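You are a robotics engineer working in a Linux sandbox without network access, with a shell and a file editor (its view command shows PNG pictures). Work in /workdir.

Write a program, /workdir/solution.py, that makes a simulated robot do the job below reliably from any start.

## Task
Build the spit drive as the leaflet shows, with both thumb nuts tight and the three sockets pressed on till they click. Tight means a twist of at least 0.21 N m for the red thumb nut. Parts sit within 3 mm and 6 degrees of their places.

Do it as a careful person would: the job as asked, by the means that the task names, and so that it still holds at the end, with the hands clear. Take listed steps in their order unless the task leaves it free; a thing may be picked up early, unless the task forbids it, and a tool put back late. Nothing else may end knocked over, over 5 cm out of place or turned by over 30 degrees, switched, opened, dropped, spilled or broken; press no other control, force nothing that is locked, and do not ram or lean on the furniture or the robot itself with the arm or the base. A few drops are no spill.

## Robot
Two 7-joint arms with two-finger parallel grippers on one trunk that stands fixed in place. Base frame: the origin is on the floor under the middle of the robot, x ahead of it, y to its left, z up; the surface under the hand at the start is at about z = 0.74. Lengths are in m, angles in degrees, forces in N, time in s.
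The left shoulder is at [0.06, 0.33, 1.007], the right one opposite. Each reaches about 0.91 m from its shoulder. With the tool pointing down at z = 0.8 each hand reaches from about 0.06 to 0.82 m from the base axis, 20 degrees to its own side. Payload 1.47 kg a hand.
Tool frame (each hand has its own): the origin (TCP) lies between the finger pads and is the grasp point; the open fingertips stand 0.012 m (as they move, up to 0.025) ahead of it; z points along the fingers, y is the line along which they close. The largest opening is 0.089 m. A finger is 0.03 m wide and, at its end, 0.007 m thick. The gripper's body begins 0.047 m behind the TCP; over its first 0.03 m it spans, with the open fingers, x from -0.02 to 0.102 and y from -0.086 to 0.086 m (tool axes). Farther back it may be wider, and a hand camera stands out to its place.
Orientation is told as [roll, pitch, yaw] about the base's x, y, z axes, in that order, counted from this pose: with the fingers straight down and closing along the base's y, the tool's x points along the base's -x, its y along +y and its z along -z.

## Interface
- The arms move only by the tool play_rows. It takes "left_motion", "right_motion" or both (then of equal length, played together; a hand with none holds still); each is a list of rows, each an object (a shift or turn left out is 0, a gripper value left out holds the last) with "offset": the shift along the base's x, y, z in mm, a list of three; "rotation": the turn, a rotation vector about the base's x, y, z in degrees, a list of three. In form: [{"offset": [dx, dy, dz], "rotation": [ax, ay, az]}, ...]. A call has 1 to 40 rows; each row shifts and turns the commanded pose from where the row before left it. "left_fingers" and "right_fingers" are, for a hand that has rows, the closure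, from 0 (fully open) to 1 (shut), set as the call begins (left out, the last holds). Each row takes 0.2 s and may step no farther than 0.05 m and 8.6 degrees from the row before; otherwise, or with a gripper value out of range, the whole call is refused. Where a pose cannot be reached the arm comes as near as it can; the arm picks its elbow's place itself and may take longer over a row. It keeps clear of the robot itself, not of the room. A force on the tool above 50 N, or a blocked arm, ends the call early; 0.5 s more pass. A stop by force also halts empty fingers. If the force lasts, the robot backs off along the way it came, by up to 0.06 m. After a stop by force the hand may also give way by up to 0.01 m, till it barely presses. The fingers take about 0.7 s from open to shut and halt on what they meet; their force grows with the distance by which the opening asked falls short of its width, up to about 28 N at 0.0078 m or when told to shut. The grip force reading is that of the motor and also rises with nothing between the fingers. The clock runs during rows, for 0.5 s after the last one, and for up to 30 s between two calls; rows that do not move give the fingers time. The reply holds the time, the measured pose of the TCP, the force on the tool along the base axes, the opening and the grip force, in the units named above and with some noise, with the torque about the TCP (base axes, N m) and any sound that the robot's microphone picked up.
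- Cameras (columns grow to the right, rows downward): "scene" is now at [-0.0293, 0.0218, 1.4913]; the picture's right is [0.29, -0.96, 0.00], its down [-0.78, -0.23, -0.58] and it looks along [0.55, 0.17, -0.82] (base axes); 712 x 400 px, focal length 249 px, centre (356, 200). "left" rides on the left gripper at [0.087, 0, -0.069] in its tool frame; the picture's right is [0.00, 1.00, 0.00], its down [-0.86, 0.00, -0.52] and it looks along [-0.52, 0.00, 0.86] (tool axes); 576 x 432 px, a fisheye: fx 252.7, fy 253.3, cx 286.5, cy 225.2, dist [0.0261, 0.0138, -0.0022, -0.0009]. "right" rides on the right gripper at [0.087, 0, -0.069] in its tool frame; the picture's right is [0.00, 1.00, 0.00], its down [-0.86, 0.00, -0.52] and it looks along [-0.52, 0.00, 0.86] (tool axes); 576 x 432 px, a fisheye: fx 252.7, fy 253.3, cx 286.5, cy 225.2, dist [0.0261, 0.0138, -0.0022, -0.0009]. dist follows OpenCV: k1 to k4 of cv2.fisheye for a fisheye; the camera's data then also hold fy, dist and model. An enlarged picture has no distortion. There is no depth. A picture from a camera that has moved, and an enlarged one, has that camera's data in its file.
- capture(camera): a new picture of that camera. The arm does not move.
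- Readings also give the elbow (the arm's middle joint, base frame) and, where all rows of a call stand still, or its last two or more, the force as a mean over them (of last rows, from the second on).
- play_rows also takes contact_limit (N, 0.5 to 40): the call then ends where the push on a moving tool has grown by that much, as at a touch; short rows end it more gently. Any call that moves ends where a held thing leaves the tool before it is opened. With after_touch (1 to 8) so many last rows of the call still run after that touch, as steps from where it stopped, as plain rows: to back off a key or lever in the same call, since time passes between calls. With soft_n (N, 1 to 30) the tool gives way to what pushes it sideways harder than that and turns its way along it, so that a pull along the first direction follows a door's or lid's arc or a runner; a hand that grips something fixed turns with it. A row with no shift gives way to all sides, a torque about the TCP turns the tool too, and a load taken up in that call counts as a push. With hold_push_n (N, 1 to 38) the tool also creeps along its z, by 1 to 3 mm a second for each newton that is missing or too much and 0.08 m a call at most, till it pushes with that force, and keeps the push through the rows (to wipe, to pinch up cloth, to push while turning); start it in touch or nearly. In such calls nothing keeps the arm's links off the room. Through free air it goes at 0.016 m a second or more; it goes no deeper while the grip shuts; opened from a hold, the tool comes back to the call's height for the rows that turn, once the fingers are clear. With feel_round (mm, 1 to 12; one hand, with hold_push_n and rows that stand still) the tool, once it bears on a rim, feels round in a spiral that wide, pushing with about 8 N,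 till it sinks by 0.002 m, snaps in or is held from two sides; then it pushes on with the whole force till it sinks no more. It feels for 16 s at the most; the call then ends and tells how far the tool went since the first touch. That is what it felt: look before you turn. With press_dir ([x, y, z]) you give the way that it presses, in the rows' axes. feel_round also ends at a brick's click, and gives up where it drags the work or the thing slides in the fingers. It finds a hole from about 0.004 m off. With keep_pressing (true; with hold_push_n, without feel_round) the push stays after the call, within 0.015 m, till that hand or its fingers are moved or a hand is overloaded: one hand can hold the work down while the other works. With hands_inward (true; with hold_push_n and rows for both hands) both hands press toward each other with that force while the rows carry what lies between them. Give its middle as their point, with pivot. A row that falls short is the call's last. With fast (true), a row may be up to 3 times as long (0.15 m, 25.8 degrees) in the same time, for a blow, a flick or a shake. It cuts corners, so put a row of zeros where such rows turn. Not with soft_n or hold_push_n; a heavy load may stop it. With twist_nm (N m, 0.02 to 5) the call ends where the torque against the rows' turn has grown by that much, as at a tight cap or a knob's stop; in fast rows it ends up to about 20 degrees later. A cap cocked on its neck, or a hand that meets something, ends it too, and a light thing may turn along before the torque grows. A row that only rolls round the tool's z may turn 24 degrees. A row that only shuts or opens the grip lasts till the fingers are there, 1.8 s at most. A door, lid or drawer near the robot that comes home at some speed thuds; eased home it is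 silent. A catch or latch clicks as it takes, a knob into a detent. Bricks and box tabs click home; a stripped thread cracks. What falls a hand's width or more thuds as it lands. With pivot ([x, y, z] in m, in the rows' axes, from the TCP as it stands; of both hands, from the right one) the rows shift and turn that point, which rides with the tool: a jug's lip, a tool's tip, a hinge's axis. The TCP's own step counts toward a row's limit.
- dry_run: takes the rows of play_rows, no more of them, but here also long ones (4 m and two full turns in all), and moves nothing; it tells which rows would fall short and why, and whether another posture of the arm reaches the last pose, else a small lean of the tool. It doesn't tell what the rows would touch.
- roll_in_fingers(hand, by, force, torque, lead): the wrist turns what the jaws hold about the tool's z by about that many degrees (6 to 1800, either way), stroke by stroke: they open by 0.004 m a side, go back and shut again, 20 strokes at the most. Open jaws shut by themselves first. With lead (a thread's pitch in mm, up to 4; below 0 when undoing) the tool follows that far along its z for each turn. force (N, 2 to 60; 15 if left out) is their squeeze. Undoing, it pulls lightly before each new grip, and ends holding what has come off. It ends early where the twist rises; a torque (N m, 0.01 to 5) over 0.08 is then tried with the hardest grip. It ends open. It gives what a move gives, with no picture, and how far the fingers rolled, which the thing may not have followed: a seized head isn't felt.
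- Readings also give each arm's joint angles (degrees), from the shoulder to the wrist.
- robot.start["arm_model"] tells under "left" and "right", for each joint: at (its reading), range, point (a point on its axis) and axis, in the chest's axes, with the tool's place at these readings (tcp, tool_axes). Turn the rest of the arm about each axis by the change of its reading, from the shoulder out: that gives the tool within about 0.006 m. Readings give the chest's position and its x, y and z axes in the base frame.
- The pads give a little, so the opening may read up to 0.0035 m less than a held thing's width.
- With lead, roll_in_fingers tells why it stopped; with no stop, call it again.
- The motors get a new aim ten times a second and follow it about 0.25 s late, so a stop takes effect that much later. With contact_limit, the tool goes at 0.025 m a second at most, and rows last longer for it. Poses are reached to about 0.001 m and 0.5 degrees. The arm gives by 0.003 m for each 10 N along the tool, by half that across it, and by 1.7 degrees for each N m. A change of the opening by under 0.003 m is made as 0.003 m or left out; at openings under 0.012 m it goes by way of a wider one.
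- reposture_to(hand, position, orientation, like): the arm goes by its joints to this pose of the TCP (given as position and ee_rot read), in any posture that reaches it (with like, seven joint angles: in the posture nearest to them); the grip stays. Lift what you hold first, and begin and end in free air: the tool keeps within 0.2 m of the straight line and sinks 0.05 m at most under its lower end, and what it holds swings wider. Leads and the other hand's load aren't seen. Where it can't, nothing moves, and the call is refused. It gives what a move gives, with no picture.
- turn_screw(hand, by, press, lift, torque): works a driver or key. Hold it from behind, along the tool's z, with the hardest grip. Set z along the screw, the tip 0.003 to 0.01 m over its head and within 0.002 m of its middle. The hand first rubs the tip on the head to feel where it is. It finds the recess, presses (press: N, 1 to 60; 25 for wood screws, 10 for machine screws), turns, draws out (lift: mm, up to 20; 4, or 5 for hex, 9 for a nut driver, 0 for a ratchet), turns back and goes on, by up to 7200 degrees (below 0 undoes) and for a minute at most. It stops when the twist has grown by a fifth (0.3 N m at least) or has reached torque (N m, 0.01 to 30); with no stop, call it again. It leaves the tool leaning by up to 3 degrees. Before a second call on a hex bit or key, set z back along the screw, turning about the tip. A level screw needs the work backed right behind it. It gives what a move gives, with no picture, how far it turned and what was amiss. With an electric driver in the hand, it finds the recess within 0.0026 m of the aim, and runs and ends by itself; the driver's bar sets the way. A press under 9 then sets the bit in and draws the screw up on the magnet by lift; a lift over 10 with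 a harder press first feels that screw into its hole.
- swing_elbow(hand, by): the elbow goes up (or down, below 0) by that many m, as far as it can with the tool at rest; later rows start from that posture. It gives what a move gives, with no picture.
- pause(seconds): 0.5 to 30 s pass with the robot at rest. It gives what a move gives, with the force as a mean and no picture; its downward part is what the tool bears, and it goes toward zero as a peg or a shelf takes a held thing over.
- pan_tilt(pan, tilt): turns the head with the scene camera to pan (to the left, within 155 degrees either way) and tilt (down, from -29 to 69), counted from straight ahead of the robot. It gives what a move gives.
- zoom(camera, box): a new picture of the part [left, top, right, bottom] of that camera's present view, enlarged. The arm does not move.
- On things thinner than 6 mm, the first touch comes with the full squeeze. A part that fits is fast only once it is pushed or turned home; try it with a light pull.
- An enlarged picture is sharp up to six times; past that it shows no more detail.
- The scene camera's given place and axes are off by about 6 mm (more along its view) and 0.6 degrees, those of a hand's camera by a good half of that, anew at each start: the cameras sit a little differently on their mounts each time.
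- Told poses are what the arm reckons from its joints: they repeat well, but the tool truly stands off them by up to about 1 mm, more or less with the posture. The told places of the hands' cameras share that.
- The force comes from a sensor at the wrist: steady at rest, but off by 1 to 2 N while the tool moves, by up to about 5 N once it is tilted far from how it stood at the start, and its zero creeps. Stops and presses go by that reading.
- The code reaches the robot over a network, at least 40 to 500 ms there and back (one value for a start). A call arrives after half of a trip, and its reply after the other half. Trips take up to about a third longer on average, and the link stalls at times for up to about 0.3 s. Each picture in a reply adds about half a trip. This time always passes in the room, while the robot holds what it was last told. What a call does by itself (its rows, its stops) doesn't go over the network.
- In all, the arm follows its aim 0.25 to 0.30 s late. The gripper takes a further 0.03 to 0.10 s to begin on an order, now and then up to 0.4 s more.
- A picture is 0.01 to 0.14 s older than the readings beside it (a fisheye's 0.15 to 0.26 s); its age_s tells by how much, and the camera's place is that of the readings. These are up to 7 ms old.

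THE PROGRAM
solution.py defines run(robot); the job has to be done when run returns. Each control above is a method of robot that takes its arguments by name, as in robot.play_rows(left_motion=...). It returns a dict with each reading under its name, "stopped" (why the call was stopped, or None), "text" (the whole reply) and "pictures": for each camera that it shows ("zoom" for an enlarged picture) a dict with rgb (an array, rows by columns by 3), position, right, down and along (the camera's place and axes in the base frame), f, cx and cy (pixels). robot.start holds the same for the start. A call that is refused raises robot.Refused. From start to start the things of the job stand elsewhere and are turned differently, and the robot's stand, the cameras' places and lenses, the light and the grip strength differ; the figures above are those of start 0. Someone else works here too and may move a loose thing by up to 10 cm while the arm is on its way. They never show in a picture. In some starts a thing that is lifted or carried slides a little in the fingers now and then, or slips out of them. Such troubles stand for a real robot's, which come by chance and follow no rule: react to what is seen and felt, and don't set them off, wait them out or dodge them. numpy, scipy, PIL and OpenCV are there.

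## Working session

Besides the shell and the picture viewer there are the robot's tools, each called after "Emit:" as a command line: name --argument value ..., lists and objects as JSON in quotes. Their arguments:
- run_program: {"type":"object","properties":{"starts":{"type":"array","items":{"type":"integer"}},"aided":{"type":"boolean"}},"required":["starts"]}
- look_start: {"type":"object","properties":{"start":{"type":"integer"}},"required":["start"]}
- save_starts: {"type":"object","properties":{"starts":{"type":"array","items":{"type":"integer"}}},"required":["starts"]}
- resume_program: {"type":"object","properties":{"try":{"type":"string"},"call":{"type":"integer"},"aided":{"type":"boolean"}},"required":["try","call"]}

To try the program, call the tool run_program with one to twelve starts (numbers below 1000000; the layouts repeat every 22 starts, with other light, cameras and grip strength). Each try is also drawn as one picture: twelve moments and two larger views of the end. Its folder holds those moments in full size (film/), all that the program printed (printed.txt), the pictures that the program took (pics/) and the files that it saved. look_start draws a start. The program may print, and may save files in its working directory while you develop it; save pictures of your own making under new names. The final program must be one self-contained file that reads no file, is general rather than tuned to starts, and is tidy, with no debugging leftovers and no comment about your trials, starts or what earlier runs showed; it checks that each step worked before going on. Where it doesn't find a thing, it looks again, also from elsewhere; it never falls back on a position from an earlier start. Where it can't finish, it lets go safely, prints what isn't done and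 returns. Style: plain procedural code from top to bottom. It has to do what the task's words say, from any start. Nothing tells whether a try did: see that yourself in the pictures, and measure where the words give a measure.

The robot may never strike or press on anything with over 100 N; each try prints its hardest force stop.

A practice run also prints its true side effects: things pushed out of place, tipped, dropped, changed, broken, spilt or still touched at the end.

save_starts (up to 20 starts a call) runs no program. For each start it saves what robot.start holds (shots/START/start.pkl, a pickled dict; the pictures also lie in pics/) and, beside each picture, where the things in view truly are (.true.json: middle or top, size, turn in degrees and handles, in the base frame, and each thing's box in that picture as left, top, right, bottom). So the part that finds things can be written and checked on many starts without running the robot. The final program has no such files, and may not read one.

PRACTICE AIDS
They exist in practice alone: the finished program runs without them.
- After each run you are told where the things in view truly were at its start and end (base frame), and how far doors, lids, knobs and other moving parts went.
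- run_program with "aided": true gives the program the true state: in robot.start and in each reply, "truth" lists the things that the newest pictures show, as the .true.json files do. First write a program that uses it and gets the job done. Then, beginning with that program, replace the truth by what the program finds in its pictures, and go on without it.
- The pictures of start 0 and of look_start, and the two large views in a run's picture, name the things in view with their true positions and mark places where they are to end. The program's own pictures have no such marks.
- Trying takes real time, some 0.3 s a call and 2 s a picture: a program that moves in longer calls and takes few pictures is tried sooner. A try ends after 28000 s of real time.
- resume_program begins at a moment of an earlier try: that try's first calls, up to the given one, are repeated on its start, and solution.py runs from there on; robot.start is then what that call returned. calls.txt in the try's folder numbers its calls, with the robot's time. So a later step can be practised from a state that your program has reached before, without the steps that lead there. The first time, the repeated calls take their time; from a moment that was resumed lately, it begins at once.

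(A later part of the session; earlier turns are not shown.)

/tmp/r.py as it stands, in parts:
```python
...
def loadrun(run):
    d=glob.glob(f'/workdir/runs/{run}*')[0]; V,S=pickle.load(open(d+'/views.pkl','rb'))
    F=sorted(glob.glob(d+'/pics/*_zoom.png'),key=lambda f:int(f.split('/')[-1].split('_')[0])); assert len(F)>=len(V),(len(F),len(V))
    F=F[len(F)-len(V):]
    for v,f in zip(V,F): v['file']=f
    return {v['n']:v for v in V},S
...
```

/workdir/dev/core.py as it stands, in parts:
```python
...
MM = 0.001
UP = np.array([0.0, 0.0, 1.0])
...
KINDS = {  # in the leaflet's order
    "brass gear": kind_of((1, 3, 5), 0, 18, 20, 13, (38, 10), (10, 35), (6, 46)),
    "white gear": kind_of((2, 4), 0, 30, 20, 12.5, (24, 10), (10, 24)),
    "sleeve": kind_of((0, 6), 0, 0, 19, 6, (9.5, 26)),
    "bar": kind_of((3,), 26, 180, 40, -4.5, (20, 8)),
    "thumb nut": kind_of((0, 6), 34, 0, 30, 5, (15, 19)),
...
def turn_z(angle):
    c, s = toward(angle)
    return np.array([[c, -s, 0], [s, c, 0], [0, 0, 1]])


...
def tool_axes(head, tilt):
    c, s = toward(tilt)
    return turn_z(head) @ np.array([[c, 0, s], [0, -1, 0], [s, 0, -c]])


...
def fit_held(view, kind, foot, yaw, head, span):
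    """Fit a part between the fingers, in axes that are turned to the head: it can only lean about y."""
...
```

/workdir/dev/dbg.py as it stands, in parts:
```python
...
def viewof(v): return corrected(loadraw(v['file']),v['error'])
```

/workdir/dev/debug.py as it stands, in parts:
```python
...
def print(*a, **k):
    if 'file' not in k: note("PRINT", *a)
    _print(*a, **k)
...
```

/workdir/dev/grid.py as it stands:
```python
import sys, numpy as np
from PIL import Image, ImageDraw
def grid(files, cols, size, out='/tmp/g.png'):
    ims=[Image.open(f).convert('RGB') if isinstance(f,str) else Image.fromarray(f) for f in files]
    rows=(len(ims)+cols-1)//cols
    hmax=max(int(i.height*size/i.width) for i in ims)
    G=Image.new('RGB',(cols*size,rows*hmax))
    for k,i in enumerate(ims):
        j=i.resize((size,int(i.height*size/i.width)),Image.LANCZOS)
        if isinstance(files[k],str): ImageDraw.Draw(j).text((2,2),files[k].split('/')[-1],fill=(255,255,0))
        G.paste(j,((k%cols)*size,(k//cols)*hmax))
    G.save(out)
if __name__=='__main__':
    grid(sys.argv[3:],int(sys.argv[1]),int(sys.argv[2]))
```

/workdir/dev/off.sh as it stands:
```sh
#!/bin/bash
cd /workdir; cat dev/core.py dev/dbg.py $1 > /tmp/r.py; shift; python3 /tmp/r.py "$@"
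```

View /tmp/g.png

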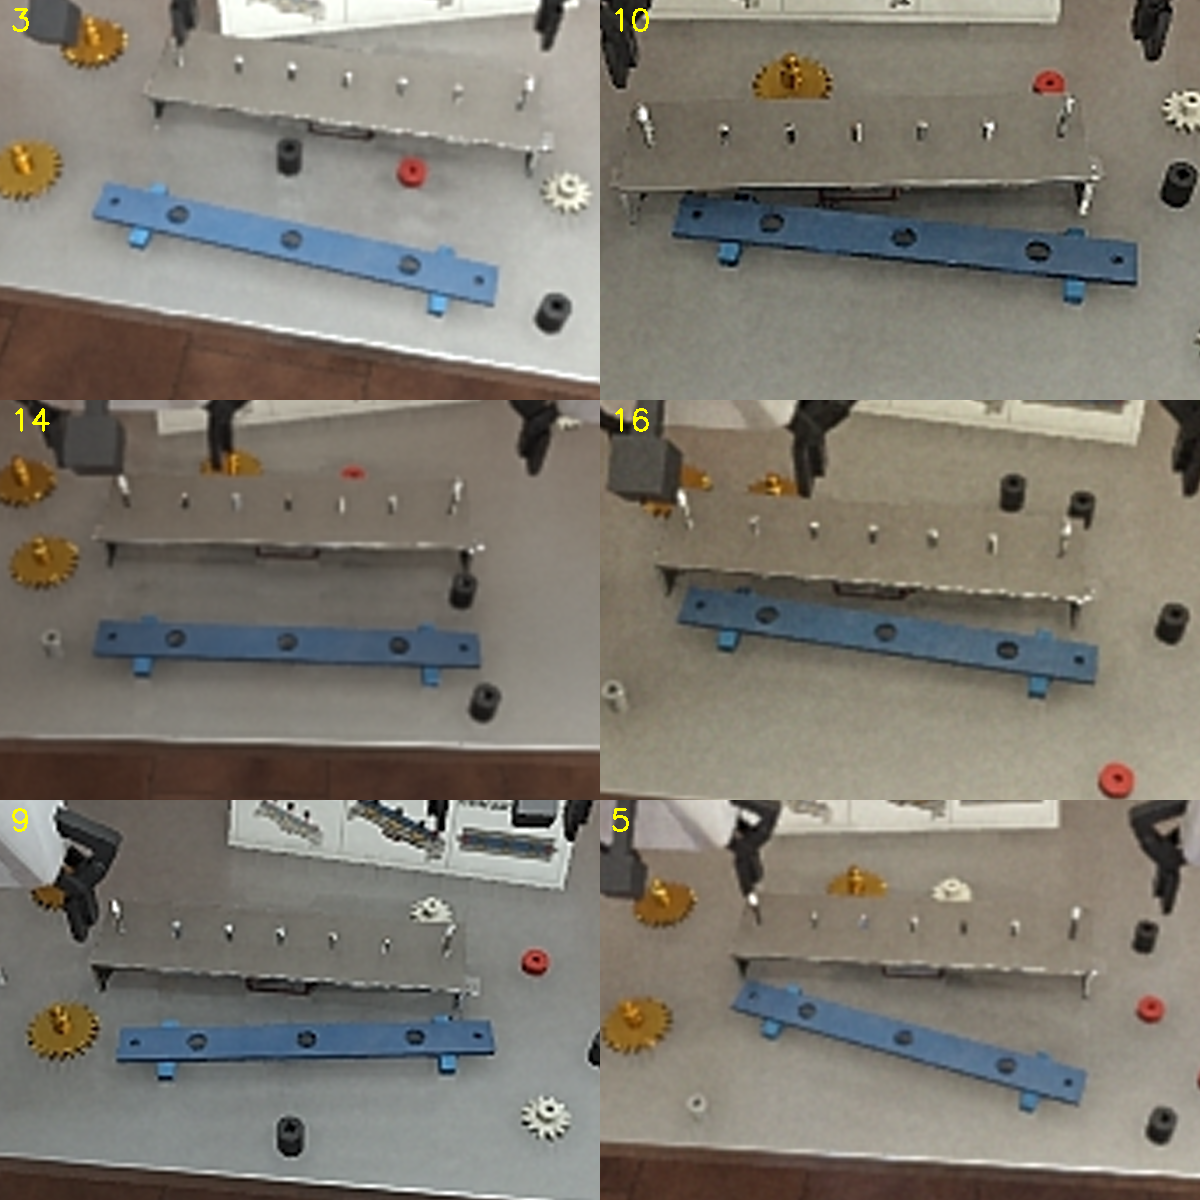

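```bash
cd /workdir; cat > /tmp/a.py <<'E'
V,S=loadrun('016_start8')
print([(n,v['camera']) for n,v in V.items()][:30])
ns=list(V)
grid([V[n]['file'] for n in (ns[0],ns[2],ns[3],ns[5])],2,700)
E
dev/off.sh /tmp/a.py
```

```text
[(5, 'scene'), (8, 'scene'), (11, 'scene'), (13, 'right'), (15, 'right'), (17, 'right'), (19, 'right'), (21, 'right'), (23, 'right'), (25, 'right'), (28, 'left'), (30, 'left'), (32, 'left'), (34, 'left'), (36, 'left'), (38, 'left'), (40, 'left'), (42, 'left'), (49, 'left'), (55, 'left'), (57, 'left'), (64, 'left'), (73, 'left'), (75, 'left'), (85, 'left'), (94, 'left'), (97, 'right'), (104, 'right'), (114, 'right'), (121, 'right')]
```

View /tmp/g.png

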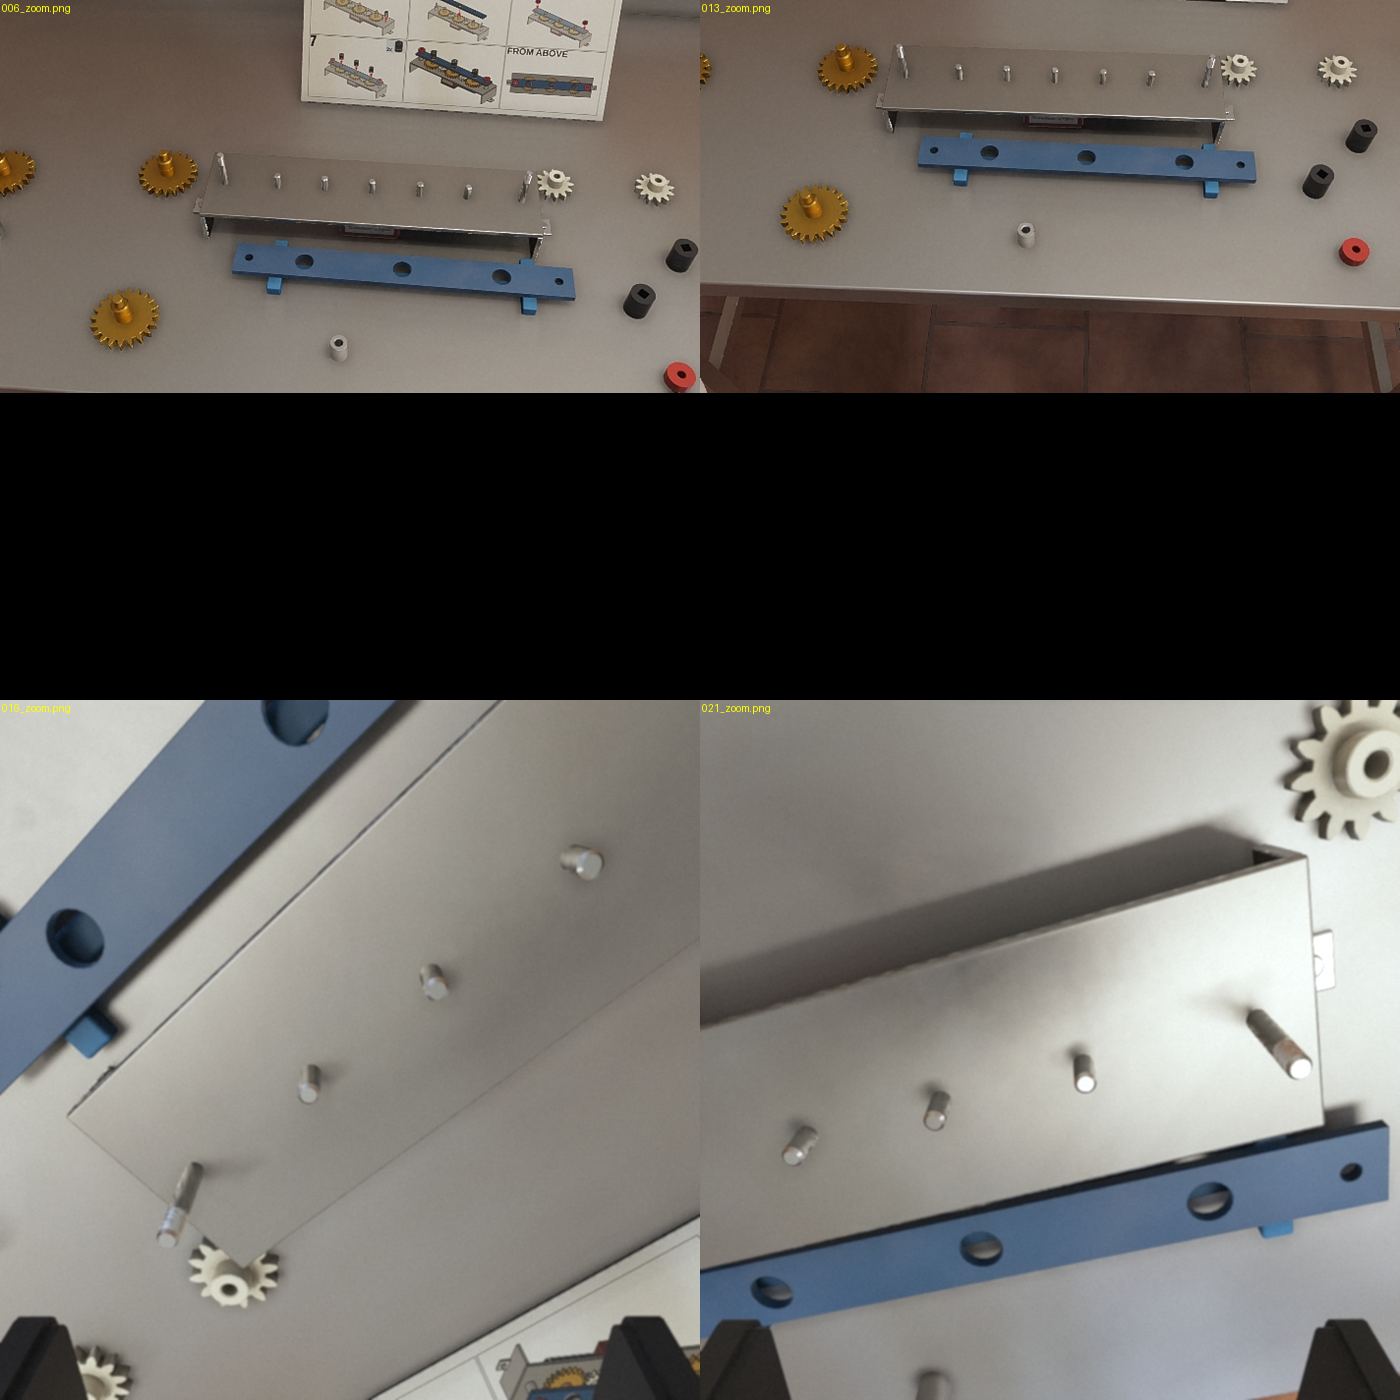

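```bash
cd /workdir; nproc; grep -h calib runs/01[36]*/log.txt; cat > /tmp/a.py <<'E'
NAME = {"large brass gear": "brass gear", "small white gear": "white gear", "spacer sleeve": "sleeve", "red thumb nut": "thumb nut", "black spit socket": "socket", "blue bearing bar": "bar"}
for run in sys.argv[1:]:
  V,S=loadrun(run); last=None
  for n,v in V.items():
    h=v['held']
    if not h: last=None; continue
    if last is None: last=h
    h=last
    kind=h['kind']; pose=v['pose']; foot=pose[:3]+tool_axes(*pose[3:])@h['offset']; view=viewof(v)
    T=[t for t in v['truth'] if NAME.get(t['name'])==kind] if v['truth'] else []
    mid=foot+UP*KINDS[kind].height/2
    t=min(T,key=lambda t:np.linalg.norm(np.array(t['centre'])-mid)) if T else None
    Y=5 if 0 < KINDS[kind].period < 180 else 0
    s1,y1,l1,q1=fit_held(view,kind,foot,pose[3]+h['yaw'],pose[3],[0.013,0.5*MM,0.013,Y,30])
    s0,y0,l0,q0=fit_held(view,kind,foot,pose[3]+h['yaw'],pose[3],[0.0001,0.5*MM,0.0001,Y,0])
    R=turn_z(pose[3])
    print(run[4:],n,kind[:6],f'tilt{pose[4]:.0f}','true',np.round((np.array(t['centre'])-mid)@R/MM,1) if t else None,t and t['tilt'],'| near',np.round((s0-foot)@R/MM,1),f'{q0:.2f}','| wide',np.round((s1-foot)@R/MM,1),f'{l1:.1f} {q1:.2f}',flush=True)
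E
cat dev/core.py dev/dbg.py /tmp/a.py > /tmp/r1.py; for r in 016_start8 016_start18 016_start6 016_start12; do python3 /tmp/r1.py $r > /tmp/o_$r.txt & done; wait; cat /tmp/o_016*
```

```text
2
#19 36s calib right [-1.733  2.279  3.727  1.577  3.742  0.506] [475.535 160.122  90.093] [-6.34  -8.003  0.   ]
#34 70s calib left [-1.329 -2.13   2.699 -0.475  5.399  0.145] [475.734 159.694  90.236] [ 0.1   -0.214  0.   ]
#19 31s calib right [-0.66   1.579  1.911  1.905  6.38   2.049] [624.906  10.423  90.138] [20.781 -0.577  0.   ]
#34 61s calib left [-2.334 -0.672  4.842  4.816  0.714  6.243] [625.305  10.939  89.929] [0.2   0.258 0.   ]
#19 38s calib right [-1.07  -3.707  5.76  -6.441 -0.417 -8.546] [676.354 160.66   89.898] [-7.646  6.035  0.   ]
#34 75s calib left [ 1.15  -1.777 -2.131 -1.501  8.976  1.82 ] [675.371 159.669  89.967] [-0.491 -0.495  0.   ]
#19 32s calib right [ 1.272  0.361 -8.536  6.179  2.461  0.462] [674.405  59.393  89.965] [7.655 6.393 0.   ]
#36 64s calib left [-0.044  2.885 -1.182  2.646 -3.011  3.303] [674.767  61.029  89.89 ] [0.181 0.818 0.   ]
#19 34s calib right [ 1.458 -1.265 -1.755 -6.211 -5.608 -2.987] [574.334   8.615  90.37 ] [ -3.916 -14.385   0.   ]
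#34 64s calib left [-1.516 -3.176  5.422  3.517 -2.687 13.626] [573.744   9.509  89.639] [-0.295  0.447  0.   ]
start12 49 brass  tilt0 true [-0.  -0.5  0.1] 0 | near [0.6 0.6 1.1] 0.84 | wide [0.7 0.6 1.1] -0.2 0.84
start12 66 brass  tilt-0 true [-0.3  0.4 -0.4] 0 | near [-0.1  1.   1.1] 0.81 | wide [0.1 1.  0.8] -0.7 0.82
start12 82 brass  tilt8 true [-1.7 -0.  -1.2] 18 | near [2.6 1.3 0.3] 0.31 | wide [5.9 1.  0.6] -20.4 0.71
start12 100 white  tilt18 true [-0.5 -1.1 -0.2] 1 | near [0.4 0.3 0.7] 0.62 | wide [0.1 0.3 0.6] 0.6 0.62
start12 122 white  tilt-0 true [-0.2 -0.   0.4] 0 | near [-0.4  0.8  0.6] 0.58 | wide [-0.6  0.8  0.1] -0.8 0.58
start12 142 sleeve tilt4 true [-1.2 -0.7  0.3] 0 | near [-2.4 -1.  -0.6] 0.84 | wide [-2.3 -1.  -0.4] 0.4 0.84
start12 164 sleeve tilt-8 true [-0.2 -0.3  0.3] 1 | near [-1.7 -0.1 -0.3] 0.85 | wide [-2.  -0.1 -0.4] 0.2 0.85
start12 173 sleeve tilt-13 true [1.  0.2 0.1] 5 | near [-2.6  0.3 -1.3] 0.62 | wide [-6.3 -0.  -4.9] -2.0 0.75
start12 179 sleeve tilt-13 true [ 1.  -0.2  0.3] 5 | near [-2.1  0.1 -1. ] 0.58 | wide [-6.4 -0.2 -5. ] -2.0 0.75
start12 197 bar tilt-0 true [-1.1 -0.1 -0.8] 0 | near [-0.8 -0.3 -0.2] 0.69 | wide [-0.8 -0.3 -0.2] -0.0 0.69
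start12 218 thumb  tilt-0 true [-0.7  0.4 -0.2] 1 | near [0.4 0.6 0.6] 0.88 | wide [1.  0.7 1. ] -0.8 0.88
start12 233 thumb  tilt-0 true [0.  0.1 0.5] 0 | near [-0.8  0.7 -0.7] 0.88 | wide [ 0.2  0.8 -0.1] -1.1 0.88
start12 251 thumb  tilt0 true [-1.   0.6  0.2] 0 | near [-0.8  1.   0.1] 0.90 | wide [0.1 1.1 0.7] -1.1 0.88
start12 288 socket tilt30 true [-1.7  0.7 -0.4] 1 | near [-1.5  1.3  0.3] 0.73 | wide [-1.3  1.2  0. ] -0.7 0.74
start12 308 socket tilt-0 true [-1.1  0.5  0.4] 0 | near [-2.1  1.1 -1.2] 0.87 | wide [-2.2  1.1 -1.1] 0.4 0.86
start12 340 socket tilt0 true [0.2 0.1 0.3] 0 | near [-0.6  0.1 -1.2] 0.78 | wide [-0.6  0.1 -1.2] 0.0 0.78
start12 344 socket tilt-0 true [-0.4 -0.5  0.3] 0 | near [-0.7  0.  -1.3] 0.84 | wide [-0.8  0.1 -1.2] 0.5 0.83
start12 348 socket tilt0 true [ 0.  -0.4  0.3] 0 | near [-0.8 -0.2 -1. ] 0.81 | wide [-0.9 -0.2 -1. ] 0.2 0.81
start12 366 socket tilt-0 true [-0.2  0.3 -0.2] 0 | near [-1.5  1.2 -1.7] 0.81 | wide [-1.7  1.2 -1.7] 0.4 0.82
start12 370 socket tilt1 true [0.1 0.4 0.2] 1 | near [-1.5  1.3 -1.4] 0.81 | wide [-1.3  1.3 -1.4] -0.2 0.81
start12 374 socket tilt1 true [-0.7  0.9  0.7] 1 | near [-1.6  1.2 -1.2] 0.81 | wide [-1.5  1.2 -1.2] -0.2 0.81
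start12 391 socket tilt0 true [-0.2 -0.4  0.2] 0 | near [-1.2 -1.  -1.4] 0.85 | wide [-1.3 -1.  -1.3] 0.5 0.85
start12 395 socket tilt0 true [ 0.  -0.8 -0.4] 0 | near [-1.1 -1.1 -1.4] 0.85 | wide [-1.3 -1.1 -1.4] 0.5 0.85
start12 399 socket tilt1 true [-0.5 -0.4 -0. ] 0 | near [-1.1 -1.  -1.6] 0.84 | wide [-1.3 -1.  -1.5] 0.4 0.85
start12 417 socket tilt0 true [-0.8  0.5  0.2] 0 | near [-2.4  0.5 -1.2] 0.81 | wide [-2.3  0.5 -1.1] 0.2 0.81
start12 421 socket tilt0 true [-0.5 -0.2 -0.2] 0 | near [-2.3  0.6 -1. ] 0.83 | wide [-2.3  0.6 -1. ] 0.2 0.83
start12 425 socket tilt0 true [-0.2  0.4  0.5] 0 | near [-1.9  0.7 -1. ] 0.82 | wide [-1.9  0.7 -1. ] 0.0 0.82
start12 445 socket tilt-0 true [-0.1  0.1  0. ] 1 | near [-1.2  0.7 -1.2] 0.78 | wide [-1.6  0.7 -1.2] 0.9 0.80
start12 449 socket tilt1 true [-1.1  0.9  0.7] 0 | near [-1.8  1.1 -1.4] 0.78 | wide [-1.9  1.1 -1.5] 0.0 0.78
start12 453 socket tilt0 true [-0.3  0.3 -0.2] 0 | near [-1.5  1.  -1.5] 0.80 | wide [-1.6  1.  -1.4] 0.5 0.79
start12 470 socket tilt-0 true [-0.5 -0.1  0.2] 0 | near [-1.3 -0.  -1.8] 0.82 | wide [-2.1  0.  -2.2] 0.5 0.83
start12 474 socket tilt1 true [-0.5  0.3  0.3] 0 | near [-0.7 -0.1 -1.2] 0.74 | wide [-1.2 -0.1 -1.6] 0.2 0.76
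start12 478 socket tilt0 true [-0.9  0.4 -0.2] 1 | near [-0.9  0.1 -1.3] 0.76 | wide [-1.9  0.1 -1.7] 1.1 0.79
start12 498 socket tilt0 true [-0.5  0.4  0.2] 0 | near [-1.9  1.1 -1.9] 0.82 | wide [-2.   1.  -1.8] 0.4 0.82
start12 502 socket tilt0 true [-0.6  1.  -0.8] 0 | near [-2.   1.1 -2.1] 0.81 | wide [-2.   1.1 -2.1] -0.2 0.81
start12 506 socket tilt0 true [-0.7  0.3 -0.7] 0 | near [-2.1  1.3 -2.2] 0.81 | wide [-2.1  1.3 -2.2] 0.0 0.81
start12 524 socket tilt0 true [-0.2 -0.5 -0.5] 0 | near [-1.  -1.  -1.6] 0.83 | wide [-1.1 -1.  -1.6] 0.2 0.83
start12 528 socket tilt0 true [ 0.1 -0.5  0.1] 0 | near [-1.2 -1.2 -1.3] 0.82 | wide [-1.4 -1.2 -1.3] 0.4 0.82
start12 532 socket tilt0 true [-0.7 -0.6  0.2] 0 | near [-1.  -1.3 -1.3] 0.76 | wide [-1.2 -1.3 -1.4] 0.2 0.77
start12 552 socket tilt0 true [-0.7  0.6 -0.1] 0 | near [-1.7  1.2 -1.6] 0.79 | wide [-1.7  1.2 -1.6] 0.0 0.79
start12 556 socket tilt0 true [-0.2  0.6  0.2] 0 | near [-2.   1.  -1.3] 0.79 | wide [-2.   1.  -1.2] 0.2 0.79
start12 560 socket tilt0 true [-0.4  1.1  0.2] 0 | near [-2.   1.2 -1.3] 0.80 | wide [-2.   1.2 -1.2] 0.2 0.80
start18 49 brass  tilt36 true [-0.8 -0.2  0. ] 0 | near [ 1.1 -0.6  1.2] 0.75 | wide [ 1.  -0.6  1.2] 0.2 0.76
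start18 69 brass  tilt-0 true [-1.3 -0.1 -0.3] 0 | near [ 1.2 -0.2  0.6] 0.80 | wide [ 1.2 -0.2  0.5] -0.4 0.80
start18 89 brass  tilt8 true [-1.   0.2  0.3] 0 | near [1.5 0.2 0.7] 0.87 | wide [1.6 0.2 0.7] -0.1 0.87
start18 109 white  tilt8 true [-0.9 -0.7 -0.3] 0 | near [ 0.5 -0.2 -0.3] 0.54 | wide [-0.1 -0.4 -2.3] -2.6 0.55
start18 130 white  tilt18 true [-1.6 -0.3 -0.1] 0 | near [ 0.1 -0.4  0.3] 0.58 | wide [-0.1 -0.6 -1.4] -2.6 0.59
start18 162 sleeve tilt-4 true [-1.  -0.2 -0. ] 1 | near [-0.8  0.8 -0.3] 0.83 | wide [-2.   0.8 -1.1] 0.7 0.83
start18 168 sleeve tilt-3 true [-1.  -0.1  0.2] 1 | near [-1.9  1.  -1.5] 0.85 | wide [-1.9  1.  -1.3] 0.7 0.85
start18 177 sleeve tilt-3 true [-1.1  0.4 -0.4] 0 | near [-1.7  1.1 -1.2] 0.83 | wide [-2.2  1.1 -1.3] 0.9 0.84
start18 202 sleeve tilt4 true [ 0.2 -0.2 -0.1] 0 | near [-1.2 -0.7 -1.9] 0.86 | wide [-1.2 -0.6 -1.5] 0.9 0.86
start18 211 sleeve tilt3 true [ 0.6 -0.3 -0.2] 0 | near [-1.  -0.6 -1.7] 0.86 | wide [-1.5 -0.6 -1.9] 0.9 0.86
start18 219 sleeve tilt4 true [ 0.2  0.1 -0.1] 1 | near [-1.2 -0.8 -1.2] 0.85 | wide [-1.3 -0.8 -1.1] 0.4 0.85
start18 243 sleeve tilt-4 true [-0.9  0.3  0.1] 0 | near [0.6 0.7 0.4] 0.75 | wide [-6.   0.8 -3.3] 3.9 0.72
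start18 252 sleeve tilt-0 true [-1.3  0.2 -0.7] 3 | near [-0.8  0.5 -0.6] 0.75 | wide [-1.2  0.6 -1.5] -2.0 0.75
start18 261 sleeve tilt-3 true [-0.4 -0.  -0.5] 1 | near [-1.   0.8 -1.1] 0.77 | wide [-1.2  0.8 -1. ] 0.7 0.78
start18 282 sleeve tilt-4 true [-0.8  0.4  0.4] 0 | near [0.4 1.  0.4] 0.75 | wide [-1.5  1.  -0.6] 1.3 0.82
start18 289 sleeve tilt-4 true [-0.5  0.7 -0.6] 0 | near [1.7 0.7 0.7] 0.69 | wide [-1.5  0.8 -1.2] 1.3 0.79
start18 311 sleeve tilt13 true [-0.1  0.1 -0.3] 1 | near [-0.4 -0.4 -2. ] 0.66 | wide [ 0.3 -0.6 -0.3] 1.5 0.75
start18 329 bar tilt0 true [-0.6 -0.1  0.8] 0 | near [0.6 0.6 0.2] 0.65 | wide [ 0.8  0.5 -0.1] 0.3 0.66
start18 349 thumb  tilt13 true [-1.   0.5 -0.1] 0 | near [ 0.4 -0.1  0.4] 0.79 | wide [ 0.6 -0.1  0.4] -0.6 0.79
start18 371 thumb  tilt4 true [-1.1  0.4  0.4] 1 | near [ 1.4 -0.   0.7] 0.86 | wide [ 1.5 -0.   0.8] -0.3 0.87
start18 411 socket tilt30 true [-0.9  0.8 -0.6] 0 | near [-0.1 -0.2 -0.7] 0.73 | wide [-0.2 -0.2 -0.6] 0.4 0.73
start18 437 socket tilt-0 true [-0.5 -0.5 -0.4] 1 | near [-0.3 -0.6 -1.1] 0.79 | wide [-0.4 -0.6 -0.7] 1.4 0.83
start18 461 socket tilt8 true [-1.3  0.2  0.6] 1 | near [-0.5 -0.1 -0.4] 0.90 | wide [-0.5 -0.1 -0.3] 0.2 0.90
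start6 54 brass  tilt0 true [ 0.  -0.5  0.2] 0 | near [0.9 0.7 0.8] 0.86 | wide [0.8 0.7 0.8] 0.0 0.86
start6 69 brass  tilt0 true [ 0.2 -0.1 -0.2] 0 | near [0.6 0.7 1.1] 0.86 | wide [0.6 0.7 0.8] -0.4 0.86
start6 84 brass  tilt13 true [ 0.4  0.  -0.5] 0 | near [0.5 0.7 0.7] 0.87 | wide [0.4 0.7 0. ] -0.5 0.88
start6 100 white  tilt30 true [0.6 1.2 0.2] 0 | near [ 1.   1.1 -0.7] 0.48 | wide [ 1.1  1.1 -3.6] -3.2 0.51
start6 121 white  tilt4 true [0.1 1.  0.2] 1 | near [-0.3  1.4 -0.8] 0.63 | wide [-0.1  1.4 -1.1] -1.2 0.64
start6 139 sleeve tilt4 true [ 0.2  0.2 -0.2] 0 | near [ 0.2  0.  -1.5] 0.88 | wide [-0.5  0.  -1.9] 0.7 0.87
start6 160 sleeve tilt24 true [-0.7  0.4 -0.2] 0 | near [-1.4  0.6  0. ] 0.69 | wide [-1.4  0.6  0.5] 0.7 0.71
start6 169 sleeve tilt23 true [ 0.  -0.4  0.5] 1 | near [-0.6  0.5  0.2] 0.71 | wide [-0.8  0.5  0.2] 0.4 0.71
start6 189 bar tilt0 true [ 1.7 -0.3  0.1] 0 | near [ 0.6  0.  -0.9] 0.61 | wide [ 0.4  0.1 -0.7] -0.2 0.61
start6 195 bar tilt-0 true [1.8 0.2 0.1] 1 | near [ 0.6 -0.6 -0.7] 0.59 | wide [ 0.6 -0.6 -0.6] 0.3 0.59
start6 201 bar tilt0 true [0.8 0.1 0.2] 0 | near [ 0.7 -0.2  0.1] 0.59 | wide [ 0.7 -0.2  0.1] -0.3 0.61
start6 219 thumb  tilt18 true [ 0.2  0.7 -0.1] 0 | near [ 0.4  1.4 -0.3] 0.81 | wide [ 0.6  1.4 -0.3] -0.8 0.81
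start6 237 thumb  tilt0 true [ 1.5 -0.5  0.2] 0 | near [1.3 0.7 0.6] 0.85 | wide [1.7 0.7 0.8] -0.8 0.87
start6 259 thumb  tilt0 true [1.  1.3 0.5] 0 | near [0.1 1.2 0.4] 0.84 | wide [0.7 1.2 0.7] -1.1 0.87
start6 298 socket tilt0 true [0.5 0.1 0.1] 0 | near [-0.2  1.  -0.3] 0.86 | wide [-0.3  1.  -0.1] 0.5 0.86
start6 325 socket tilt13 true [ 0.4  1.3 -0.6] 0 | near [-0.6  1.3 -1.1] 0.79 | wide [-0.6  1.3 -1. ] 0.2 0.79
start6 356 socket tilt4 true [0.6 0.8 0.4] 0 | near [-0.7  1.5 -1.9] 0.88 | wide [-0.8  1.5 -1.7] 0.4 0.88
start8 49 brass  tilt0 true [0.4 0.3 0.4] 0 | near [ 0.4 -0.6  1.5] 0.84 | wide [ 0.4 -0.6  1.3] -0.2 0.84
start8 64 brass  tilt-0 true [ 0.2 -0.3  0.3] 0 | near [ 0.3 -1.   1. ] 0.83 | wide [ 0.4 -1.   1. ] -0.1 0.83
start8 85 brass  tilt0 true [-0.4 -0.3  0.3] 1 | near [ 0.3 -1.3  1.8] 0.79 | wide [ 0.5 -1.3  1.4] -1.0 0.80
start8 104 white  tilt-0 true [-0.6 -0.4  0.1] 0 | near [-1.1 -1.1  0.1] 0.58 | wide [-8.8 -1.  -6.1] 2.4 0.49
start8 114 white  tilt3 true [-1.7  0.2 -0.5] 1 | near [-2.3 -1.1 -0.3] 0.61 | wide [-2.2 -1.1 -0.4] -0.6 0.62
start8 130 white  tilt-0 true [ 0.5 -0.2 -0.3] 0 | near [-0.7 -1.5 -0.8] 0.60 | wide [-3.6 -1.2 -3.4] 0.8 0.54
start8 139 white  tilt1 true [ 0.4 -0.5 -0.4] 1 | near [-0.3 -1.4 -0.3] 0.65 | wide [ 0.1 -1.4 -0.3] -1.2 0.66
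start8 148 white  tilt1 true [-0.7  0.6  0.4] 6 | near [-0.8 -1.  -0.4] 0.60 | wide [-2.2 -1.  -0.6] 3.2 0.62
start8 170 sleeve tilt-8 true [-0.2  0.1  1.2] 0 | near [-1.9 -1.1  0.1] 0.82 | wide [-2.  -1.1  0.3] 1.1 0.84
start8 180 sleeve tilt-7 true [-0.6 -0.4  1. ] 5 | near [-1.5 -1.  -0.4] 0.50 | wide [-2.9 -1.   1.2] 6.1 0.86
start8 200 sleeve tilt-4 true [ 2.1 -0.3 -0.5] 0 | near [-0.7 -0.3 -1.5] 0.84 | wide [-0.9 -0.3 -1.3] 0.9 0.85
start8 206 sleeve tilt-4 true [ 1.9 -0.3  0.4] 1 | near [-1.  -0.3 -1.7] 0.79 | wide [-1.6 -0.3 -1.5] 1.7 0.85
start8 213 sleeve tilt-3 true [ 1.4  0.1 -0.2] 1 | near [-1.6 -0.4 -1.6] 0.77 | wide [-1.6 -0.3 -0.9] 2.0 0.83
start8 237 sleeve tilt-4 true [ 0.6  0.2 -0.2] 0 | near [-1.7 -0.6 -1.2] 0.83 | wide [-1.8 -0.6 -1.1] 0.9 0.84
```

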